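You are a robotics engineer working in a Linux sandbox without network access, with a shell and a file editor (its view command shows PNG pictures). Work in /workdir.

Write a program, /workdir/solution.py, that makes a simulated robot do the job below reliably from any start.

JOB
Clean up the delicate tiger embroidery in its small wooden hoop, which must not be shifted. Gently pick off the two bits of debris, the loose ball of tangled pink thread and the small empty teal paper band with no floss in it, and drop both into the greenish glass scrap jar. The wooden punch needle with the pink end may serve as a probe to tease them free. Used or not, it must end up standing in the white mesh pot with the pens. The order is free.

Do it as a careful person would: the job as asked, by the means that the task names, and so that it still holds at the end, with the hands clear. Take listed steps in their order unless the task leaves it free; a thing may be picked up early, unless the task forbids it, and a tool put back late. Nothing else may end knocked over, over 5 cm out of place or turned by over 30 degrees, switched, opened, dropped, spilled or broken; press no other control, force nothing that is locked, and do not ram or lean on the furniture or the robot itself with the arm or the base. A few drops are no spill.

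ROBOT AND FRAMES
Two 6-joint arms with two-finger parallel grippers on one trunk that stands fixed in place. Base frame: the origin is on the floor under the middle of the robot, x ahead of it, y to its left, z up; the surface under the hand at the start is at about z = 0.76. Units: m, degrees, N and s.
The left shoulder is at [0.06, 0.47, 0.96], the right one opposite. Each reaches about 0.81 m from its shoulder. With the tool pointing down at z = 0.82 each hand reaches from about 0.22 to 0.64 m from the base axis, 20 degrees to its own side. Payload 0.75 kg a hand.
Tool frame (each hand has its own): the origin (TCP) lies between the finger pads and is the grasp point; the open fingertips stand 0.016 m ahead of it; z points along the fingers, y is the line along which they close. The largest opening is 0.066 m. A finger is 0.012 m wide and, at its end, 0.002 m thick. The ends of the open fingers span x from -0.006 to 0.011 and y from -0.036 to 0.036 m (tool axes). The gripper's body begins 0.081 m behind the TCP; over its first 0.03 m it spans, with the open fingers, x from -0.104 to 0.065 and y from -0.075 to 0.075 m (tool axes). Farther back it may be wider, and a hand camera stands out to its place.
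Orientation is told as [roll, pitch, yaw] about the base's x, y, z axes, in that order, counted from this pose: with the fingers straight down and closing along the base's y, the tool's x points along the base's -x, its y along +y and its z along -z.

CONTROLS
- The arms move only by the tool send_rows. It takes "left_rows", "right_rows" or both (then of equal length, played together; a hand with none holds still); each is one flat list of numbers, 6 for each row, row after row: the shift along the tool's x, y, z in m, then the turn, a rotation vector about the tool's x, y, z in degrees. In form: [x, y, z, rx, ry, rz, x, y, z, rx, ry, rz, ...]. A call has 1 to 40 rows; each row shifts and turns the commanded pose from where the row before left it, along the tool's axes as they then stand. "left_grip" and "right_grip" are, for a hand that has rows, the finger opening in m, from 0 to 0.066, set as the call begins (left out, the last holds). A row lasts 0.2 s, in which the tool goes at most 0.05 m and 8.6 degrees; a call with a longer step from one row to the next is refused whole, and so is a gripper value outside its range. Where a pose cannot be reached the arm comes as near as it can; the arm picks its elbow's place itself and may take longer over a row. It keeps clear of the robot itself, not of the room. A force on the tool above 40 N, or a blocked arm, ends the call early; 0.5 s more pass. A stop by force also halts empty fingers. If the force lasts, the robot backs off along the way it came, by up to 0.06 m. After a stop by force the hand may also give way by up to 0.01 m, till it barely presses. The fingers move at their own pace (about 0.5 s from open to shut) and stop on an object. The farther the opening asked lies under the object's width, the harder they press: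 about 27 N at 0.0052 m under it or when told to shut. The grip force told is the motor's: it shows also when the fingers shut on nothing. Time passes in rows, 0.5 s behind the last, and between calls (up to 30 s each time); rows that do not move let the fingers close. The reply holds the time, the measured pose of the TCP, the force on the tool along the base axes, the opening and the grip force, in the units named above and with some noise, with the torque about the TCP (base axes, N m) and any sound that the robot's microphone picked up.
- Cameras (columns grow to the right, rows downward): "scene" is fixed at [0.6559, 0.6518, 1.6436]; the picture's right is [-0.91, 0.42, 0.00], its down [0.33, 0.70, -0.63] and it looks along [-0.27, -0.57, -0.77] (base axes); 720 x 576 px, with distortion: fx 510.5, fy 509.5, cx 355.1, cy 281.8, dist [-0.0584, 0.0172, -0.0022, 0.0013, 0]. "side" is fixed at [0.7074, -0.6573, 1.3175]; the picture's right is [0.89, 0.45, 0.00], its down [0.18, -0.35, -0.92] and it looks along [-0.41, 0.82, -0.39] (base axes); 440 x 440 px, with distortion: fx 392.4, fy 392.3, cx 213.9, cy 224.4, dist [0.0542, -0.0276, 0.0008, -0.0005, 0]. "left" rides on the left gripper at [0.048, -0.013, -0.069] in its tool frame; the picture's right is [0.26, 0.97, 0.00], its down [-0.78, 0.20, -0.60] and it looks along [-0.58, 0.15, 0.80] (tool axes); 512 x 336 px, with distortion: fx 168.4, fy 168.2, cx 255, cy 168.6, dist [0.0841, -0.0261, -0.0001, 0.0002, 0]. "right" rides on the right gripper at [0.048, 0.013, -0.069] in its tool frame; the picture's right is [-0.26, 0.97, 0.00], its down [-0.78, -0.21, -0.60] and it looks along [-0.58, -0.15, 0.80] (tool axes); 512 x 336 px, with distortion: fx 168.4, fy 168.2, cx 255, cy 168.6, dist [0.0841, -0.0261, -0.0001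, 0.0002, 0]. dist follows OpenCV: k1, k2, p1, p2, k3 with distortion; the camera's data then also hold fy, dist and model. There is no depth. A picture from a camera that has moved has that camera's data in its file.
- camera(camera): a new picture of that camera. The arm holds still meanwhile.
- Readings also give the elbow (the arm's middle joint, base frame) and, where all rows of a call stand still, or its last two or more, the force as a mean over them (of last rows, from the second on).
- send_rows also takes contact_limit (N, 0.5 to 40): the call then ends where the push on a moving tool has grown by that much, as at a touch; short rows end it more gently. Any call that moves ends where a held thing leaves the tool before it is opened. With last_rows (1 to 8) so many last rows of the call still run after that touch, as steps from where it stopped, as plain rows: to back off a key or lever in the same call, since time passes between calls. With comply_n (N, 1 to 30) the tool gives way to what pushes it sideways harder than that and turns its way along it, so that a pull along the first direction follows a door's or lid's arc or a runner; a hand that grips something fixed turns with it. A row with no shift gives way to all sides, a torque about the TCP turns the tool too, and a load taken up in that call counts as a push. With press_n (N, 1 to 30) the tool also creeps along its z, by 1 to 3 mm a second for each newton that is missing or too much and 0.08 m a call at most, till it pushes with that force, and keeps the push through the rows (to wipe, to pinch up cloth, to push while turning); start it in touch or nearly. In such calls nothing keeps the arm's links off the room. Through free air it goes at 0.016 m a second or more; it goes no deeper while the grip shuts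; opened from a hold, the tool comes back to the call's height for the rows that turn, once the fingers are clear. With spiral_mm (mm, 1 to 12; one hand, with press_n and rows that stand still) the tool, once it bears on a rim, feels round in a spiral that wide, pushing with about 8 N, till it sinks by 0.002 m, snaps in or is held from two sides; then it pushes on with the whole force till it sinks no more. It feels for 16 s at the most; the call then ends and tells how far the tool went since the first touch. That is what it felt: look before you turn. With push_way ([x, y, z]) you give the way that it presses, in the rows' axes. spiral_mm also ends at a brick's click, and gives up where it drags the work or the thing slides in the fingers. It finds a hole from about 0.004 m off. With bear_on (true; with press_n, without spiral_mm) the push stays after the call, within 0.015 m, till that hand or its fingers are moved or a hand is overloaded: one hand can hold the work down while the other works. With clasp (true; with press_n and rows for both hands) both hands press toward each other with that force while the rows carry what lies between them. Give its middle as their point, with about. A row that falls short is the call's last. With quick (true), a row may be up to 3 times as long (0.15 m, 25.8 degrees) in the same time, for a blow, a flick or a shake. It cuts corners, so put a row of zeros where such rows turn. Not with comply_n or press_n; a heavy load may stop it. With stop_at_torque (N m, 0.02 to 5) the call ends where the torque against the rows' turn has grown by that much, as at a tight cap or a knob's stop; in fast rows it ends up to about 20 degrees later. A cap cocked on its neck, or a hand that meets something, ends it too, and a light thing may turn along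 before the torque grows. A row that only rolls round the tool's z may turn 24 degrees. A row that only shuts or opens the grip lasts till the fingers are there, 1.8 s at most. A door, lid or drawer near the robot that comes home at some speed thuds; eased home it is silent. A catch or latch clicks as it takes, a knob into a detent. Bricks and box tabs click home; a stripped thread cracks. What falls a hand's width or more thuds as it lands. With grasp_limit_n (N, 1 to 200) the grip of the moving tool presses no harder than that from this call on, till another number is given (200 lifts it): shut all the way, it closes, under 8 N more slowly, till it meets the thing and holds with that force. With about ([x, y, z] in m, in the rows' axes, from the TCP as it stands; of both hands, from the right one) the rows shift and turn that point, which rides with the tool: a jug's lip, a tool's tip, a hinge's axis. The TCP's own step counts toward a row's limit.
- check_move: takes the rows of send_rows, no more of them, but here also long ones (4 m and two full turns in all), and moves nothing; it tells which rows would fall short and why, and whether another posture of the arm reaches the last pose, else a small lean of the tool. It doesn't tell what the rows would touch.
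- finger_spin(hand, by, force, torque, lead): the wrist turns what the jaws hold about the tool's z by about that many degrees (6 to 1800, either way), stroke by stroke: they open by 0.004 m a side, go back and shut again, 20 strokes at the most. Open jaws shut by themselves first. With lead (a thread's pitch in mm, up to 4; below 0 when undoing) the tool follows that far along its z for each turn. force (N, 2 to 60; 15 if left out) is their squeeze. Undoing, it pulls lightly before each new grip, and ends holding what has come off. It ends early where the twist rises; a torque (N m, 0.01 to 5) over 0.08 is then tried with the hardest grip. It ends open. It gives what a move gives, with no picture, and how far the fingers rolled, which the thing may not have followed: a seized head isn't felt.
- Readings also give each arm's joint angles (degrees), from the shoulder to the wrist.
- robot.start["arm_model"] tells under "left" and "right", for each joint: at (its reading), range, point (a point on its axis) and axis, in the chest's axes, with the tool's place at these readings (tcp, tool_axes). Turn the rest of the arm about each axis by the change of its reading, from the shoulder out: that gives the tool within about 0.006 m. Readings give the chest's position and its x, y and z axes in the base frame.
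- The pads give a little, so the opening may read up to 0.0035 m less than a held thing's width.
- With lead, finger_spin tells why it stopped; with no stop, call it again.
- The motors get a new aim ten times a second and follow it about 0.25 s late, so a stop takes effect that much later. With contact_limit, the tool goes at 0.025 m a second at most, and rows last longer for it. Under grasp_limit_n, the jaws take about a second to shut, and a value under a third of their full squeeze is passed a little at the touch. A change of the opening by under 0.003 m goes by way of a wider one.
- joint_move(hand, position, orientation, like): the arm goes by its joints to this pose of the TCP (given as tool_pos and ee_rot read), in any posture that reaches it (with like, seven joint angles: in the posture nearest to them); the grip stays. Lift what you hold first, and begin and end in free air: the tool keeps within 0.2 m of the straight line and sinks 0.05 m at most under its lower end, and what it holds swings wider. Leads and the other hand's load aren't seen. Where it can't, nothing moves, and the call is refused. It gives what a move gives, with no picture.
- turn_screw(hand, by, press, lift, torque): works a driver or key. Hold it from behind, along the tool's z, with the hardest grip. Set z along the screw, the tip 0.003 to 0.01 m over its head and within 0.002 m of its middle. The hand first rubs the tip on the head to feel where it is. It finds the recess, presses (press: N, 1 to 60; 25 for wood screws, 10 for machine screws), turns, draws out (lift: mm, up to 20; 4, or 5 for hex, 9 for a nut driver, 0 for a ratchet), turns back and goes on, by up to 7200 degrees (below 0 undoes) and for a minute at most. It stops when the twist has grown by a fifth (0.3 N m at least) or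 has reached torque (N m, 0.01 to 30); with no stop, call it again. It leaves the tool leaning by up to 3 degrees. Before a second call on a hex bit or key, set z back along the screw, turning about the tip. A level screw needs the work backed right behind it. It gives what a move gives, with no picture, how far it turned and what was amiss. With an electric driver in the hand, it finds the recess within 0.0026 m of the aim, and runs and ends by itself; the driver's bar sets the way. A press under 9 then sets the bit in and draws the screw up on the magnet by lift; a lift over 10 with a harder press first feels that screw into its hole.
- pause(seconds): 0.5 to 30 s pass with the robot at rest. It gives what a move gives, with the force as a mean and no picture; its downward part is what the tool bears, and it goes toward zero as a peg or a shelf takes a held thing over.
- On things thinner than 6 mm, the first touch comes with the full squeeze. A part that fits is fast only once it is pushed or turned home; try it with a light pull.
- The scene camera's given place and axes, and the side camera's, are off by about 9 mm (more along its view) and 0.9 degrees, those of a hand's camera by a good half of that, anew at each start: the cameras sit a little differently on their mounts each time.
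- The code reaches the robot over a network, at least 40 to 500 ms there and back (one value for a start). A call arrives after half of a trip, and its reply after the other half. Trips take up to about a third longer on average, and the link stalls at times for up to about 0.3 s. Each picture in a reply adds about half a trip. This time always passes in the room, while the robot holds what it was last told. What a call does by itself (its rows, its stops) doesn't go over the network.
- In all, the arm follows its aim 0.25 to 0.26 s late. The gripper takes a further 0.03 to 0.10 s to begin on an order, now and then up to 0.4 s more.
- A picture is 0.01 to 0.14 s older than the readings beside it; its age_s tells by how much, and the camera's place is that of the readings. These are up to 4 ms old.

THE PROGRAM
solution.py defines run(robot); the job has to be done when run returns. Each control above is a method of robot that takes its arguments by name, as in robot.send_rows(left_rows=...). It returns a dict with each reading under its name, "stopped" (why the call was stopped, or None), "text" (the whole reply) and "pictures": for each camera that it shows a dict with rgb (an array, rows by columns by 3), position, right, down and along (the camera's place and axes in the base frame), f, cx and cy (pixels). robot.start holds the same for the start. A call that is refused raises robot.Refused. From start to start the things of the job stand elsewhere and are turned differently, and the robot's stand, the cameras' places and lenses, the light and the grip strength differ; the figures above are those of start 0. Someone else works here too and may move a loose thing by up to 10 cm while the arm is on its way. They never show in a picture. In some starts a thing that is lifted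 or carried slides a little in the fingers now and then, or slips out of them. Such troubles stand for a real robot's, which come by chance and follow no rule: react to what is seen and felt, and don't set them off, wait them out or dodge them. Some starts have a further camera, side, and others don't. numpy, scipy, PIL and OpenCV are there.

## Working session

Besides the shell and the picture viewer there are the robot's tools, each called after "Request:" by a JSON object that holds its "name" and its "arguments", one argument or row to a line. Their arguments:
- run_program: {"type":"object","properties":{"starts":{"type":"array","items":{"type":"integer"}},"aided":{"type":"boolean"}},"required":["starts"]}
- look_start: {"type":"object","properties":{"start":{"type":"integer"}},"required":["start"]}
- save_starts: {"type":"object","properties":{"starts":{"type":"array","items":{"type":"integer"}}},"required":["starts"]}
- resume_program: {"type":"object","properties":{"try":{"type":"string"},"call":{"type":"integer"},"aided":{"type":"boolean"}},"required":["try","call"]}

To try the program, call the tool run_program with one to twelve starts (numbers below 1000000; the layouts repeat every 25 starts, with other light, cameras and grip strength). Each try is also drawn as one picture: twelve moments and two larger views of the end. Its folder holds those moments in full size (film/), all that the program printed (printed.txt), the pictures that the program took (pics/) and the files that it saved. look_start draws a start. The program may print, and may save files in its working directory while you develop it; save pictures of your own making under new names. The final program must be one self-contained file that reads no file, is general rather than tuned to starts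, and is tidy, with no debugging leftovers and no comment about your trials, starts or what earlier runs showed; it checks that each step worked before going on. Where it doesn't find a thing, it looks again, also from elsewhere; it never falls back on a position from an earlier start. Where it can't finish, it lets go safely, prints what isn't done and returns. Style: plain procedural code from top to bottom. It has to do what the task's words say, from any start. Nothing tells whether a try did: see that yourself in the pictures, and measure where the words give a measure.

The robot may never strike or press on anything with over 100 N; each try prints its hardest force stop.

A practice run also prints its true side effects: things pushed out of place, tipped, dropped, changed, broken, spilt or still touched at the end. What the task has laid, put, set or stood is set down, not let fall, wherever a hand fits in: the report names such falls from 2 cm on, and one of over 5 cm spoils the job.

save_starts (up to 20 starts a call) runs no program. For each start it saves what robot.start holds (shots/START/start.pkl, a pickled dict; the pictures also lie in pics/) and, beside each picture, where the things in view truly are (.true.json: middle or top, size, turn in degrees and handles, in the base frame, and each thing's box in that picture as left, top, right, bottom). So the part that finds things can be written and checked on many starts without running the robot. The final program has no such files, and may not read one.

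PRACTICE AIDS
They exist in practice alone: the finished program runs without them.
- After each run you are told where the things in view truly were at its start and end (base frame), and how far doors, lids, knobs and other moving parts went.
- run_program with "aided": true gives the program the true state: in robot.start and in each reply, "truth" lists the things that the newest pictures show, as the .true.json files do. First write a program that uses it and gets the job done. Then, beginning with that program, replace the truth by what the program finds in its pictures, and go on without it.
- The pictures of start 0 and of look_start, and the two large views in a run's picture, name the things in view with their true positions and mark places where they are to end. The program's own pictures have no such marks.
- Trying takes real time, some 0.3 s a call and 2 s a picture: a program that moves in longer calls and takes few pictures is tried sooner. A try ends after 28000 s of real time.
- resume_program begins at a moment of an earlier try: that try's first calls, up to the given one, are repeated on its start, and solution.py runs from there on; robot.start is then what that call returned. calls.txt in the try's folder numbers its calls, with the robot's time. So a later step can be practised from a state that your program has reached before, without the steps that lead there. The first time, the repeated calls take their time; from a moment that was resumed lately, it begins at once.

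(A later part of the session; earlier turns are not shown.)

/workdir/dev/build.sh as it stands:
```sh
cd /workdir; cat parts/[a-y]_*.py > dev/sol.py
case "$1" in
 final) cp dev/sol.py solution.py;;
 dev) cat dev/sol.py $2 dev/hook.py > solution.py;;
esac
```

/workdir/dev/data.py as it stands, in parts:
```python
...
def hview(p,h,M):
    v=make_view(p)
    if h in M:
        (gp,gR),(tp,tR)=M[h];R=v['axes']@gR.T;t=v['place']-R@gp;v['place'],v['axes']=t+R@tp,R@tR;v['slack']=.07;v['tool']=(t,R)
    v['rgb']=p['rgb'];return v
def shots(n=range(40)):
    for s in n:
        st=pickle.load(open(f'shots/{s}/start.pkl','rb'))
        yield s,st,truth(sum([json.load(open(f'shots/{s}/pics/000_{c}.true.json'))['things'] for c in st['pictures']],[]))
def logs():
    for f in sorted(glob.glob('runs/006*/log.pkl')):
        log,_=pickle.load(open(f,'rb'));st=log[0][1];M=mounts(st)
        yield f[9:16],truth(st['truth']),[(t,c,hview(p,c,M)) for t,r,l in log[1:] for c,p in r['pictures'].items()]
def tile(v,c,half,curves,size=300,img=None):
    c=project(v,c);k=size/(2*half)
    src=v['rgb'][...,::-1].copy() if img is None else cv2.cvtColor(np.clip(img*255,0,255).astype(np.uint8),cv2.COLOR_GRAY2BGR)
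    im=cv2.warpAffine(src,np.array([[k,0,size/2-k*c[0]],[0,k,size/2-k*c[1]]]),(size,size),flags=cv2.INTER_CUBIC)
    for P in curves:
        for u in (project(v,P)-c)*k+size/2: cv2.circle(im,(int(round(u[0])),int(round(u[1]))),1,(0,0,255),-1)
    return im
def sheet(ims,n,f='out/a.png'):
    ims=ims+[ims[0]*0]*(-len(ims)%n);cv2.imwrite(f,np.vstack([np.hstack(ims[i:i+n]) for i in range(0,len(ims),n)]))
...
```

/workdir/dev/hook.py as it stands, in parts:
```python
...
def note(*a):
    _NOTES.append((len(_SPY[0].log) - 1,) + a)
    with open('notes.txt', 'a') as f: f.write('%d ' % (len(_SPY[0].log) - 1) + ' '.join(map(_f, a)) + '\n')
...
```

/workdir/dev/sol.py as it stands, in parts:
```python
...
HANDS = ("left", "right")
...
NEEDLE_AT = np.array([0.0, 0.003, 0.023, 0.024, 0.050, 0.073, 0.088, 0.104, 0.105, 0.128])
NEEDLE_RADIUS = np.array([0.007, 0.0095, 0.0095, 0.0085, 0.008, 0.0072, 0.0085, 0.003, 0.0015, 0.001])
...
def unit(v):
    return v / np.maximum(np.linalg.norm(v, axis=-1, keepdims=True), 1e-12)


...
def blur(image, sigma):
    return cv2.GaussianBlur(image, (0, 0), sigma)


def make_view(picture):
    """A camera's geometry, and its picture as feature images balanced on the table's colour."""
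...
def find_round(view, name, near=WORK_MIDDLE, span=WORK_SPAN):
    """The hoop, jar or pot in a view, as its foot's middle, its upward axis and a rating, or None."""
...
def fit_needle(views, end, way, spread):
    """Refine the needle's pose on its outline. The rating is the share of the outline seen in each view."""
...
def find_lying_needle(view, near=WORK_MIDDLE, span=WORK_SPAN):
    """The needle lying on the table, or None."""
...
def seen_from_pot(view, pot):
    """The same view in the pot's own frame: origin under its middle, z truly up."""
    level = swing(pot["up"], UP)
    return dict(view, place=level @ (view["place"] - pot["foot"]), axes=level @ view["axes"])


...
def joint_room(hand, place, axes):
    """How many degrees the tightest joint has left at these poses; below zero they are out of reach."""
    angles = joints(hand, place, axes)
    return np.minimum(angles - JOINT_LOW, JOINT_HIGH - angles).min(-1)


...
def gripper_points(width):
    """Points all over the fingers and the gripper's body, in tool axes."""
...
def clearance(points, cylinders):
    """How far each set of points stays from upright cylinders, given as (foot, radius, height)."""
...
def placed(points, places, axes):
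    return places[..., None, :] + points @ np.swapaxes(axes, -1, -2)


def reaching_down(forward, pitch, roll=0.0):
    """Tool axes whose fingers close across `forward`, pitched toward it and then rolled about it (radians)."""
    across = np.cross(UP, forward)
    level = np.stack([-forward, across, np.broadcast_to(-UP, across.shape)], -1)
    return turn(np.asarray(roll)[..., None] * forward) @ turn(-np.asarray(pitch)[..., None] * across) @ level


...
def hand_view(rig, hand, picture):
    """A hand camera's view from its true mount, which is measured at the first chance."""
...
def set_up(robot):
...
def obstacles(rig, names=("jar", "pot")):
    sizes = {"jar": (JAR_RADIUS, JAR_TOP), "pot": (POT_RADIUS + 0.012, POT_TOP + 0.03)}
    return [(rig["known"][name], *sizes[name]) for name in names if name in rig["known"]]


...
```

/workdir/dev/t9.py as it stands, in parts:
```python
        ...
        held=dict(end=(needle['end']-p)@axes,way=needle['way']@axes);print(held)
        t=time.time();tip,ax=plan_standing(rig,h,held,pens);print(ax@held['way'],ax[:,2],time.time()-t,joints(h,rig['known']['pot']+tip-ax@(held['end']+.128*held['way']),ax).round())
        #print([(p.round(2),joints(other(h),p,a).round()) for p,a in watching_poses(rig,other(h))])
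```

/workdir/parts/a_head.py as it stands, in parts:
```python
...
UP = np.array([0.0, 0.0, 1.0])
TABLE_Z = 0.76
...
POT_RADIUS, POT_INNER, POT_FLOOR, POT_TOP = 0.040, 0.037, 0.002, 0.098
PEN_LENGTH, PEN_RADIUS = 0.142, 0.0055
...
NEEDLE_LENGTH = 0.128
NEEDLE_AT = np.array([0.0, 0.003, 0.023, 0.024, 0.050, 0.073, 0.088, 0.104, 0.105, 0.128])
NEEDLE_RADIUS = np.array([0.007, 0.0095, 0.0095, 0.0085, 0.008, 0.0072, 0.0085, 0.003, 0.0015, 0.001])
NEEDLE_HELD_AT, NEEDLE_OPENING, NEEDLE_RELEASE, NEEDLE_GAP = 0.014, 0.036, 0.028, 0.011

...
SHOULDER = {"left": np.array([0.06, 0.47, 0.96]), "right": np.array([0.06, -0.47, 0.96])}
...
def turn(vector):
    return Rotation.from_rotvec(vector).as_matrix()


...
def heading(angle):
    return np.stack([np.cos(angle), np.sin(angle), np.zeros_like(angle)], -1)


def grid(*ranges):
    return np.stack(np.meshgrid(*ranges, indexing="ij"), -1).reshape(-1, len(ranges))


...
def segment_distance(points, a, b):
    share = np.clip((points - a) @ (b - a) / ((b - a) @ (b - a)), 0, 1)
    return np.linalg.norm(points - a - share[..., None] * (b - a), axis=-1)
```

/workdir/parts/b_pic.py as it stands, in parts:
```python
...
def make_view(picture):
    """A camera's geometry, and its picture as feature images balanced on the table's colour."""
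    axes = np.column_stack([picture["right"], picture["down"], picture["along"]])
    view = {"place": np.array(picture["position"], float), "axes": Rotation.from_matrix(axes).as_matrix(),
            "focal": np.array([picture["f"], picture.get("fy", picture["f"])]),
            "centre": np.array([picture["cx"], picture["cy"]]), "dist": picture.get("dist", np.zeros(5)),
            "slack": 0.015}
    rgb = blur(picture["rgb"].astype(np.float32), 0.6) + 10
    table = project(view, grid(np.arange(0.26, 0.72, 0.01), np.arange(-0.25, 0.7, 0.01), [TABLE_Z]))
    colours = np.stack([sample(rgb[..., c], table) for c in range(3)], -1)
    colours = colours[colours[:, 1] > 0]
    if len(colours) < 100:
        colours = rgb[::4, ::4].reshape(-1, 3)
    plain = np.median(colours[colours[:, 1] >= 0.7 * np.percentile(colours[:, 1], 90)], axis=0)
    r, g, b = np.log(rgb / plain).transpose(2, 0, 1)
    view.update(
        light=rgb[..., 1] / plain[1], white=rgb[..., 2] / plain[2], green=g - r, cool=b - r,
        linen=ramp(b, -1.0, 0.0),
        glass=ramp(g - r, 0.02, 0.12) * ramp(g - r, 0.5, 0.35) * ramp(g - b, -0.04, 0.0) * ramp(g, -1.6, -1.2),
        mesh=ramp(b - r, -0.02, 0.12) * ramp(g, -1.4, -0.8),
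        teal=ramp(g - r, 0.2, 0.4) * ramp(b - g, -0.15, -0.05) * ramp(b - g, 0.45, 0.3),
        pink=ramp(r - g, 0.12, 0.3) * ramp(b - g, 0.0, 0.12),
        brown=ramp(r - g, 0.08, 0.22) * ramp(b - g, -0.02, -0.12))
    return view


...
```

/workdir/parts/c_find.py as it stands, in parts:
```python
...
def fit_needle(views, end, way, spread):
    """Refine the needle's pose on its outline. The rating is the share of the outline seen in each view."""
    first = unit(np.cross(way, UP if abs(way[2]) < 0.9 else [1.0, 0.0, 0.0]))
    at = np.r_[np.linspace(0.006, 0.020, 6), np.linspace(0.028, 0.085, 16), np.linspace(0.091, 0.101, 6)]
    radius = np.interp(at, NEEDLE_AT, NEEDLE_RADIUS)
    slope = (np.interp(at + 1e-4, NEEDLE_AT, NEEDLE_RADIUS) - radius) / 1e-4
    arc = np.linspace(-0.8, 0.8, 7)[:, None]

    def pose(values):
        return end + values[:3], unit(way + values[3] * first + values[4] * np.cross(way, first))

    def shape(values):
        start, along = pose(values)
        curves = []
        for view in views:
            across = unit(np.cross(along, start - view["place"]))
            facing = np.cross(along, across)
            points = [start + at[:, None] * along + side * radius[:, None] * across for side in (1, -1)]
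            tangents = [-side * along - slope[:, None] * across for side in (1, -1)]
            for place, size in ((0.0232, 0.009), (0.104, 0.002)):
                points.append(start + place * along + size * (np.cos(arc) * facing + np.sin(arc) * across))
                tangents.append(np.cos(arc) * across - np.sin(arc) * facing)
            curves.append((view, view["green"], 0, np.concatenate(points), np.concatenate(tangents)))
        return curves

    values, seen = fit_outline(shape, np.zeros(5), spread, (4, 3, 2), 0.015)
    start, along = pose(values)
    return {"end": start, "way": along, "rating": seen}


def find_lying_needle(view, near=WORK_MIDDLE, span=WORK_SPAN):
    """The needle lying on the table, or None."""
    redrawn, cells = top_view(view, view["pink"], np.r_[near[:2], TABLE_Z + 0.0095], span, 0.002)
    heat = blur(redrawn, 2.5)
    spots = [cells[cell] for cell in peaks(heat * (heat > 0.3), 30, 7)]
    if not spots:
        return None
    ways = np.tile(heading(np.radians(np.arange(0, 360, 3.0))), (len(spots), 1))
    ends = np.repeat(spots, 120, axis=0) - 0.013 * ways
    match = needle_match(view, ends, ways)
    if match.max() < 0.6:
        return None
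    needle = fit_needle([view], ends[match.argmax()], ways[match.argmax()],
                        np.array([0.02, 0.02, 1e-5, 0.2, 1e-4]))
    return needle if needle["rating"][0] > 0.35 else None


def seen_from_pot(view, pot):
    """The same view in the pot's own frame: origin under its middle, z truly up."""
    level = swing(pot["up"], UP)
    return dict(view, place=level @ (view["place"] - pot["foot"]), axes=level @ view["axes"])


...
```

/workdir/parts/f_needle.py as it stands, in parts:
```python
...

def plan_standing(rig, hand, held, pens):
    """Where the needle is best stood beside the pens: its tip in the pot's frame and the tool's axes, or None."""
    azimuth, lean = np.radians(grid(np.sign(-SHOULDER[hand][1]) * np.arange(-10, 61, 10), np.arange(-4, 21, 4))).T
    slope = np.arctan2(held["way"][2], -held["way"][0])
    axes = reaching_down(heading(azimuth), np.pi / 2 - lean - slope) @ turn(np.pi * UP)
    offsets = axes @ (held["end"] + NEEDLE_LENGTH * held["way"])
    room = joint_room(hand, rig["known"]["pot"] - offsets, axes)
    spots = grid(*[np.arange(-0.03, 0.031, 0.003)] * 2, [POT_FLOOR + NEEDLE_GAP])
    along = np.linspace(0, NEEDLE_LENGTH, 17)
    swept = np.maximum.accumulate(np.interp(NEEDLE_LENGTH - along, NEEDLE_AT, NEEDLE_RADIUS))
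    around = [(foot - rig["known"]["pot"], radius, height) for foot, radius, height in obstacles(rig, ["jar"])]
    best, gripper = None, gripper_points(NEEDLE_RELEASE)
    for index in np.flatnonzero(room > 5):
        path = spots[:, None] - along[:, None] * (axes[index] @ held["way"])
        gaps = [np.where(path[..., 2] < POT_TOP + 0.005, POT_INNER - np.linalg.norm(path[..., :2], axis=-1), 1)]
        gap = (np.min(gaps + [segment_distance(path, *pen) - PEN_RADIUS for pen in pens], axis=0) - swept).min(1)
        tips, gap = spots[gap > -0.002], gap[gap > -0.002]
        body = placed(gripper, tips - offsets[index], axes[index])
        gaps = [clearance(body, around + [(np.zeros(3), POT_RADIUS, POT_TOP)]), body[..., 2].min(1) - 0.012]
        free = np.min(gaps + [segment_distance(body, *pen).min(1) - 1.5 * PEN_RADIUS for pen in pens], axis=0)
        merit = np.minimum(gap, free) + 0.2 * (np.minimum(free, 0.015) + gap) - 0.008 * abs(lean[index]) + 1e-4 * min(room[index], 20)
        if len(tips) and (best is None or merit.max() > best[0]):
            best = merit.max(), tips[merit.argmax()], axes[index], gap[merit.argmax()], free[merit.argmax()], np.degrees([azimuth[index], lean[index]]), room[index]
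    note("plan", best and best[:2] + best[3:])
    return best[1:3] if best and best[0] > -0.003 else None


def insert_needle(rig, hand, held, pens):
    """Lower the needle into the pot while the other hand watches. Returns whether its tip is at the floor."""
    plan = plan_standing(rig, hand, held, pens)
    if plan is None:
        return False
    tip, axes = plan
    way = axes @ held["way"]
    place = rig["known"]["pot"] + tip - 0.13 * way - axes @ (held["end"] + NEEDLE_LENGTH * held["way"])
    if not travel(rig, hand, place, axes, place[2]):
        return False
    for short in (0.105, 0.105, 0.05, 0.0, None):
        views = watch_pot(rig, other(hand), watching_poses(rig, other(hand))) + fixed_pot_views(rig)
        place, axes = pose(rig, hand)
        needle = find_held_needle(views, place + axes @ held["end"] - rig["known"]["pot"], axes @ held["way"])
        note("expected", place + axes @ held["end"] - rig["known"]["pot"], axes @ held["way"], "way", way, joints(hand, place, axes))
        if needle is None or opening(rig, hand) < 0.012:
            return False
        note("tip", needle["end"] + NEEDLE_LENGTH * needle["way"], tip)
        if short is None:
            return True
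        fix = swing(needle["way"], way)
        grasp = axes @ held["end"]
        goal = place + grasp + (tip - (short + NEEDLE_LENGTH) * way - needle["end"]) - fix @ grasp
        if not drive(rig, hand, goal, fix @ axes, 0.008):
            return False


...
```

View /workdir/runs/015_start0/film.png

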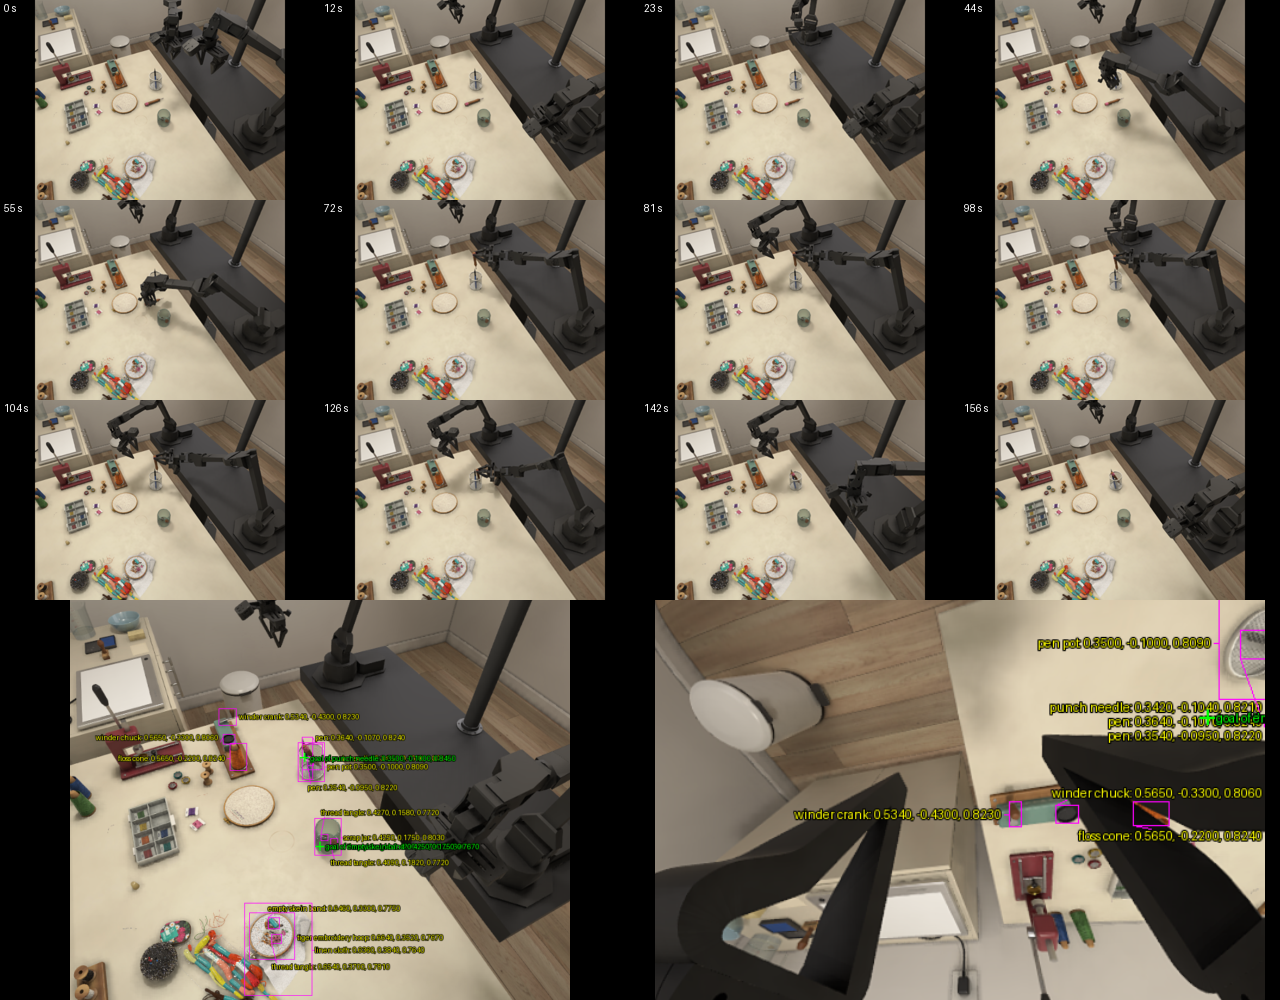

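```bash
cd /workdir && cat >> dev/data.py <<'EOF'
import sol
sol.note=lambda *a:None
def load(d):
    log,N=pickle.load(open(f'runs/{d}/log.pkl','rb'))
    class Rb: start=log[0][2]
    rig=set_up(Rb)
    def V(i):
        c=log[i][1]['camera'];p=log[i][2]['pictures'][c];v=hand_view(rig,c,p) if c in HANDS else make_view(p);v['rgb']=p['rgb'];v['name']=c;return v
    return log,N,rig,V
def outline(v,end,way):
    at=np.linspace(0,.128,33);r=np.interp(at,NEEDLE_AT,NEEDLE_RADIUS);ac=unit(np.cross(way,end-v['place']))
    return [end+at[:,None]*way+s*r[:,None]*ac for s in(1,-1)]
EOF
cat > dev/t5.py <<'EOF'
from data import *
log,N,rig,V=load(sys.argv[1]);ims=[]
H=[n for n in N if n[1]=='held']
for n in [H[int(k)] for k in sys.argv[2].split(',')]:
    i=n[0];nd=n[2]
    for k in [k for k in range(i-5,i+1) if log[k][0]=='camera']:
        v=V(k);pot=find_round(v,'pot',np.array([.35,-.1,.76]),.15);v=seen_from_pot(v,pot);c=nd['end']+.075*nd['way']
        ims.append(tile(v,c,.085*v['focal'][0]/np.linalg.norm(v['place']-c),outline(v,nd['end'],nd['way']),size=380))
sheet(ims,4)
EOF
python3 dev/t5.py 015_start0 1,3,4
```

```text
(no output)
```

View /workdir/out/a.png

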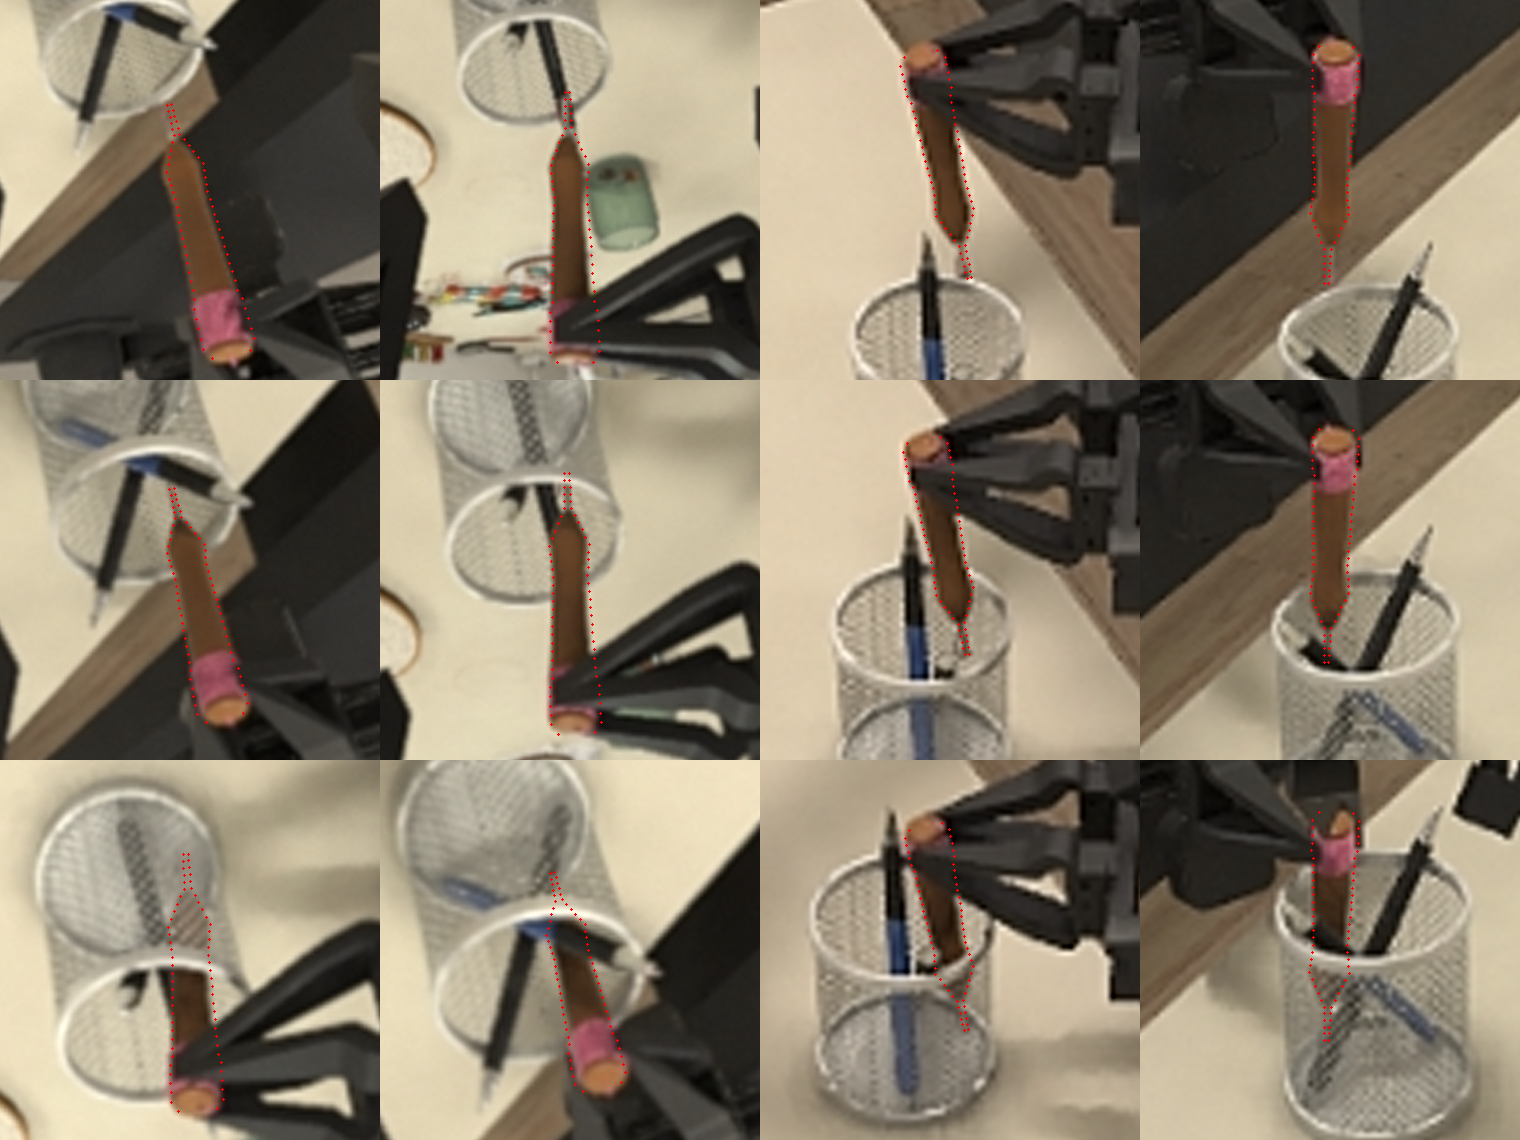

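```bash
cd /workdir && cat > dev/t6.py <<'EOF'
from data import *
log,N,rig,V=load('015_start0')
def lin(v):
    rgb=blur(v['rgb'].astype(np.float32),.6)+10
    L=v['light'];return L*(1-np.exp(-v['green']))
H=[n for n in N if n[1]=='held'];sets=[]
for n in H:
    i=n[0];vs=[]
    for k in [k for k in range(i-5,i+1) if log[k][0]=='camera']:
        v=V(k);pot=find_round(v,'pot',np.array([.35,-.1,.76]),.15);vs.append(seen_from_pot(v,pot))
    sets.append((vs,n[3],n[4]))
ly=[(V(n[0]),n[2]) for n in N if n[1]=='needle']
for s,T,Vs in logs():
    for t,c,v in Vs:
        if t=='needle' and c=='left': ly.append((v,find_lying_needle(v)))
R0=sol.NEEDLE_RADIUS.copy()
for mode in ('log','lin'):
  for dr in (0,-.0005,-.001):
    sol.NEEDLE_RADIUS=R0+dr*(R0>.005)
    f=(lambda v:v) if mode=='log' else (lambda v:dict(v,green=lin(v)))
    out=[fit_needle([f(v) for v in vs],e,w,np.array([.01,.01,.01,.1,.1])) for vs,e,w in sets]
    o2=[fit_needle([f(v)],n['end'],n['way'],np.array([.02,.02,.015,.2,.1])) for v,n in ly]
    print(mode,dr,np.mean([o['rating'] for o in out],0).round(2),np.array([o['way'][1] for o in out]).round(2),np.array([o['way'][0] for o in out]).round(2),'lying',np.mean([o['rating'] for o in o2]).round(2),np.array([o['end'][2]*1e3-769.5 for o in o2]).round())
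EOF
python3 dev/t6.py
```

```text
Traceback (most recent call last):
  File "/workdir/dev/t6.py", line 22, in <module>
    o2=[fit_needle([f(v)],n['end'],n['way'],np.array([.02,.02,.015,.2,.1])) for v,n in ly]
                          ~^^^^^^^
TypeError: 'NoneType' object is not subscriptable
```

```bash
cd /workdir && sed -i 's/^R0=sol/print([i for i,(v,n) in enumerate(ly) if n is None],[n and n["rating"].round(2)[0] for v,n in ly]);ly=[x for x in ly if x[1]]\nR0=sol/' dev/t6.py && python3 dev/t6.py
```

```text
[8] [np.float64(0.74), np.float64(0.61), np.float64(0.49), np.float64(0.89), np.float64(0.8), np.float64(0.9), np.float64(0.87), np.float64(0.43), None, np.float64(0.74), np.float64(0.73), np.float64(0.5), np.float64(0.59), np.float64(0.43), np.float64(0.37)]
log 0 [0.48 0.4  0.54 0.42] [-0.01  0.06  0.09  0.06  0.06] [-0.1  -0.13 -0.1  -0.12 -0.12] lying 0.97 [-17. -17. -10. -23. -19. -25. -16. -37. -32. -21. -32. -25. -36. -27.]
log -0.0005 [0.54 0.42 0.63 0.49] [0.01 0.08 0.09 0.08 0.07] [-0.1  -0.11 -0.11 -0.11 -0.12] lying 0.97 [ -3.  -5.  -0.  -5.  -3.  -6.  -2. -20. -10.  -5. -14.  -9. -16. -11.]
log -0.001 [0.59 0.49 0.68 0.51] [0.   0.1  0.09 0.09 0.08] [-0.11 -0.1  -0.11 -0.11 -0.13] lying 0.96 [11.  7.  8. 15. 12. 14. 12.  1. 10.  9. 10.  7.  4.  4.]
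lin 0 [0.62 0.68 0.72 0.45] [0.01 0.07 0.11 0.07 0.08] [-0.09 -0.1  -0.1  -0.11 -0.13] lying 0.99 [-16. -13.  -6. -22. -21. -26. -18. -34. -30. -23. -28. -28. -35. -31.]
lin -0.0005 [0.67 0.7  0.71 0.48] [0.01 0.07 0.11 0.07 0.07] [-0.1  -0.11 -0.1  -0.12 -0.13] lying 1.0 [ -3.  -1.   2.  -7.  -6. -11.  -4. -27. -15.  -8. -16. -12. -22. -15.]
lin -0.001 [0.57 0.65 0.7  0.49] [0.01 0.07 0.1  0.07 0.07] [-0.11 -0.12 -0.1  -0.13 -0.14] lying 1.0 [11. 10.  9. 12.  9.  7. 10. -7.  4.  7.  2.  3. -2.  1.]
```

```bash
cd /workdir && python3 - <<'EOF'
s=open('parts/a_head.py').read()
s=s.replace('np.array([0.007, 0.0095, 0.0095, 0.0085, 0.008, 0.0072, 0.0085, 0.003, 0.0015, 0.001])','np.array([0.0065, 0.0089, 0.0089, 0.0078, 0.0073, 0.0065, 0.0078, 0.003, 0.0015, 0.001])')
s=s.replace('0.036, 0.028, 0.011','0.036, 0.026, 0.011')
open('parts/a_head.py','w').write(s)
s=open('parts/b_pic.py').read()
s=s.replace('''light=rgb[..., 1] / plain[1], white=rgb[..., 2] / plain[2], green=g - r, cool=b - r,''','''light=np.exp(g), white=np.exp(b), green=g - r, cool=b - r, unlike_wood=np.exp(g) - np.exp(r),''')
open('parts/b_pic.py','w').write(s)
s=open('parts/c_find.py').read()
s=s.replace('curves.append((view, view["green"], 0,','curves.append((view, view["unlike_wood"], 0,').replace("(4, 3, 2), 0.015)","(4, 3, 2), 0.008)")
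a=s.index('    needle = fit_needle([view], ends');b=s.index('def seen_from_pot')
s=s[:a]+'''    needle = fit_needle([view], ends[match.argmax()], ways[match.argmax()], np.array([0.02, 0.02, 0.01, 0.2, 0.07]))
    rays = needle["end"] + np.outer([0, 0.09], needle["way"]) - view["place"]
    end, neck = view["place"] + rays * (TABLE_Z + 0.009 - view["place"][2]) / rays[:, 2:]
    return {"end": end, "way": unit(neck - end), "rating": needle["rating"]} if needle["rating"][0] > 0.6 else None


'''+s[b:]
s=s.replace("TABLE_Z + 0.0095","TABLE_Z + 0.009")
open('parts/c_find.py','w').write(s)
s=open('parts/f_needle.py').read()
a=s.index('def plan_standing');b=s.index('def insert_needle')
s=s[:a]+'''def pen_gap(points, pens):
    return np.min([np.ones(points.shape[:-1])] + [segment_distance(points, *pen) - PEN_RADIUS for pen in pens], axis=0)


def plan_standing(rig, hand, held, pens):
    """Where the needle is best stood: its tip in the pot's frame and the tool's axes, or None.

    The hand comes from the robot's side. The needle leans away from it, toward a free stretch of the rim.
    """
    azimuth, lean = np.radians(grid(np.sign(-SHOULDER[hand][1]) * np.arange(-20, 61, 5), np.arange(6, 22, 3))).T
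    slope = np.arctan2(held["way"][2], -held["way"][0])
    axes = reaching_down(heading(azimuth), np.pi / 2 - lean - slope) @ turn(np.pi * UP)
    offsets = axes @ (held["end"] + NEEDLE_LENGTH * held["way"])
    room = joint_room(hand, rig["known"]["pot"] - offsets, axes)
    spots = grid(*[np.arange(-0.03, 0.031, 0.003)] * 2, [POT_FLOOR + NEEDLE_GAP])
    along = np.linspace(0, NEEDLE_LENGTH, 17)
    swept = np.maximum.accumulate(np.interp(NEEDLE_LENGTH - along, NEEDLE_AT, NEEDLE_RADIUS))
    around = [(foot - rig["known"]["pot"], radius, height) for foot, radius, height in obstacles(rig, ["jar"])]
    best, gripper = None, gripper_points(NEEDLE_RELEASE)
    for index in np.flatnonzero(room > 5):
        path = spots[:, None] - along[:, None] * (axes[index] @ held["way"])
        wall_gap = np.where(path[..., 2] < POT_TOP + 0.005, POT_INNER - np.linalg.norm(path[..., :2], axis=-1), 1)
        gap = (np.minimum(wall_gap, pen_gap(path, pens)) - swept).min(1)
        tips, gap, forward = spots[gap > -0.002], gap[gap > -0.002], heading(azimuth[index])
        if not len(tips):
            continue
        body = placed(gripper, tips - offsets[index], axes[index])
        free = np.min([clearance(body, around + [(np.zeros(3), POT_RADIUS, POT_TOP)]),
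                       body[..., 2].min(1) - 0.012, pen_gap(body, pens).min(1)], axis=0)
        fall = np.sqrt(np.maximum((POT_INNER - 0.008) ** 2 - (tips @ np.cross(UP, forward)) ** 2, 0)) - tips @ forward
        fallen = (tips - NEEDLE_GAP * UP)[:, None] + along[:, None] * unit(fall[:, None] * forward + POT_TOP * UP)[:, None]
        merit = (np.minimum(gap, free) + 0.2 * (np.minimum(free, 0.015) + gap) + 1e-4 * min(room[index], 20)
                 + np.minimum((pen_gap(fallen, pens) - swept).min(1), 0) - 0.05 * fall)
        note("opt", np.degrees([azimuth[index], lean[index]]), merit.max(), tips[merit.argmax()], gap[merit.argmax()], fall[merit.argmax()], free[merit.argmax()], room[index])
        if best is None or merit.max() > best[0]:
            best = merit.max(), tips[merit.argmax()], axes[index], gap[merit.argmax()], free[merit.argmax()], np.degrees([azimuth[index], lean[index]]), room[index]
    note("plan", best and best[:2] + best[3:])
    return best[1:3] if best and best[0] > -0.015 else None


'''+s[b:]
open('parts/f_needle.py','w').write(s)
s=open('dev/t9.py').read()
s=s.replace("        t=time.time();tip","        if dy==0: held=dict(end=np.array([.0138,0,.0103]),way=np.array([-.9965,0,-.0836]))\n        t=time.time();tip")
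open('dev/t9.py','w').write(s)
EOF
sh dev/build.sh; python3 dev/t9.py; cat > dev/t10.py <<'EOF'
from data import *
R=[]
for s,st,T in shots():
  for c in ('scene','side'):
    r=find_lying_needle(hview(st['pictures'][c],c,{}))
    R.append([s,-1,0] if r is None else [s,np.linalg.norm(r['end']-T['needle']-[.064,0,0]),r['rating'][0]])
R=np.array(R);print(R[::2][R[::2,1]<0,0],R[1::2][R[1::2,1]<0,0],R[:,1].max(),np.sort(R[:,2])[:26])
for s,T,Vs in logs():
    print([(r['rating'].round(2),(r['end']-T['needle']-[.064,0,0]).round(3)) for t,c,v in Vs if t=='needle' and c=='left' for r in [find_lying_needle(v)]])
EOF
python3 dev/t10.py
```

```text
0 left 18.522343614720672 [ 10.  -6. 179.] [-44.  14.  25. -12.  77. 139.]
{'end': array([0.0169, 0.    , 0.009 ]), 'way': array([-0.9945,  0.    ,  0.1045])}
    [-55.  21.] 0.6 [-0. 12.] needle 2.3 pot,table 38.0 free 1.1 room 7
    [-50.   6.] 2.7 [-27. -12.] needle 0.5 pot,table 14.0 free 9.5 room 9
    [-45.   9.] 2.4 [-27. -15.] needle -1.0 pot,table 8.5 free 10.3 room 19
    [-40.   6.] 2.7 [-24. -18.] needle -0.4 pot,table 6.8 free 8.2 room 18
    [-35.   6.] 2.9 [  3. -18.] needle 1.2 pot,table 13.1 free 2.1 room 17
    [-30.   6.] 5.4 [  6. -15.] needle 4.3 pot,table 14.5 free 3.1 room 16
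    [-25.   6.] 6.6 [  6. -12.] needle 4.3 pot,table 17.3 free 4.8 room 14
    [-20.   6.] 7.0 [ 9. -9.] needle 7.3 pot,table 17.0 free 4.3 room 11
    [-15.   6.] 8.2 [ 9. -6.] needle 7.3 pot,table 18.5 free 5.7 room 9
    [-10.   6.] 8.1 [ 9. -3.] needle 7.1 pot,table 19.6 free 5.9 room 6
    [-5. 18.] 3.6 [-3. -0.] needle 3.3 pot,table 32.0 free 3.7 room 5
[-0.101   0.0271 -0.9945] [ 0.9657 -0.2588 -0.021 ] 0.5484373569488525 [-78.  19.  54. 105.  68.  53.]
-0.05 right 21.788963517738914 [ -6.   0. 180.] [  46.   18.   34.    4.   70. -135.]
{'end': array([0.017 , 0.    , 0.0085]), 'way': array([-1.,  0.,  0.])}
    [-20.   6.] 8.4 [ 9. -9.] needle 7.3 pot,table 17.0 free 4.9 room 28
    [-15.   6.] 9.3 [ 9. -6.] needle 7.3 pot,table 18.5 free 5.6 room 29
    [-10.   6.] 10.0 [ 9. -3.] needle 7.1 pot,table 19.6 free 6.3 room 31
    [-5.  6.] 9.8 [ 9. -0.] needle 7.1 pot,table 20.0 free 6.2 room 32
    [0. 6.] 9.8 [9. 3.] needle 7.3 pot,table 19.8 free 6.1 room 33
    [5. 6.] 8.6 [9. 6.] needle 6.5 pot,table 19.0 free 5.2 room 30
    [10.  6.] 7.3 [9. 6.] needle 6.4 pot,table 18.8 free 4.1 room 26
    [15.  9.] 6.2 [6. 9.] needle 5.4 pot,table 20.0 free 3.5 room 24
    [20.  6.] 4.1 [ 9. 12.] needle 4.8 pot,table 15.3 free 1.6 room 21
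    [25.  6.] 2.5 [ 6. 15.] needle 1.0 pot,table 15.0 free 1.0 room 18
    [30.  9.] 2.2 [-27.  18.] needle -1.0 pot,table 14.4 free 12.0 room 17
    [35.  9.] 2.9 [-24.  18.] needle 0.3 pot,table 14.6 free 11.7 room 8
    [60. 18.] 7.4 [  9. -21.] needle 6.5 pot,table 36.2 free 5.9 room 8
[-0.1029  0.0182 -0.9945] [ 0.9794 -0.1727 -0.1045] 0.7325007915496826 [ 73.  43. 105. -93.  81. -29.]
[ 3.  5. 19. 32.] [12. 34.] 0.06271763048493798 [0.     0.     0.     0.     0.     0.     0.7429 0.7714 0.8    0.8    0.8143 0.8286 0.8429 0.8429 0.8571 0.8714 0.9    0.9    0.9    0.9    0.9    0.9143 0.9286 0.9286 0.9286 0.9286]
[(array([1.]), array([-0.005, -0.014,  0.   ])), (array([1.]), array([-0.004, -0.01 ,  0.   ]))]
[(array([1.]), array([-0.006, -0.015,  0.   ])), (array([1.]), array([-0.005, -0.011,  0.   ]))]
[(array([1.]), array([0.008, 0.018, 0.   ])), (array([0.99]), array([0.006, 0.014, 0.   ]))]
[(array([1.]), array([-0.005,  0.009,  0.   ])), (array([1.]), array([-0.003,  0.007,  0.   ]))]
[(array([1.]), array([0.003, 0.004, 0.   ])), (array([0.96]), array([0.002, 0.003, 0.   ]))]
[(array([1.]), array([0.003, 0.005, 0.   ])), (array([1.]), array([0.003, 0.003, 0.   ]))]
```

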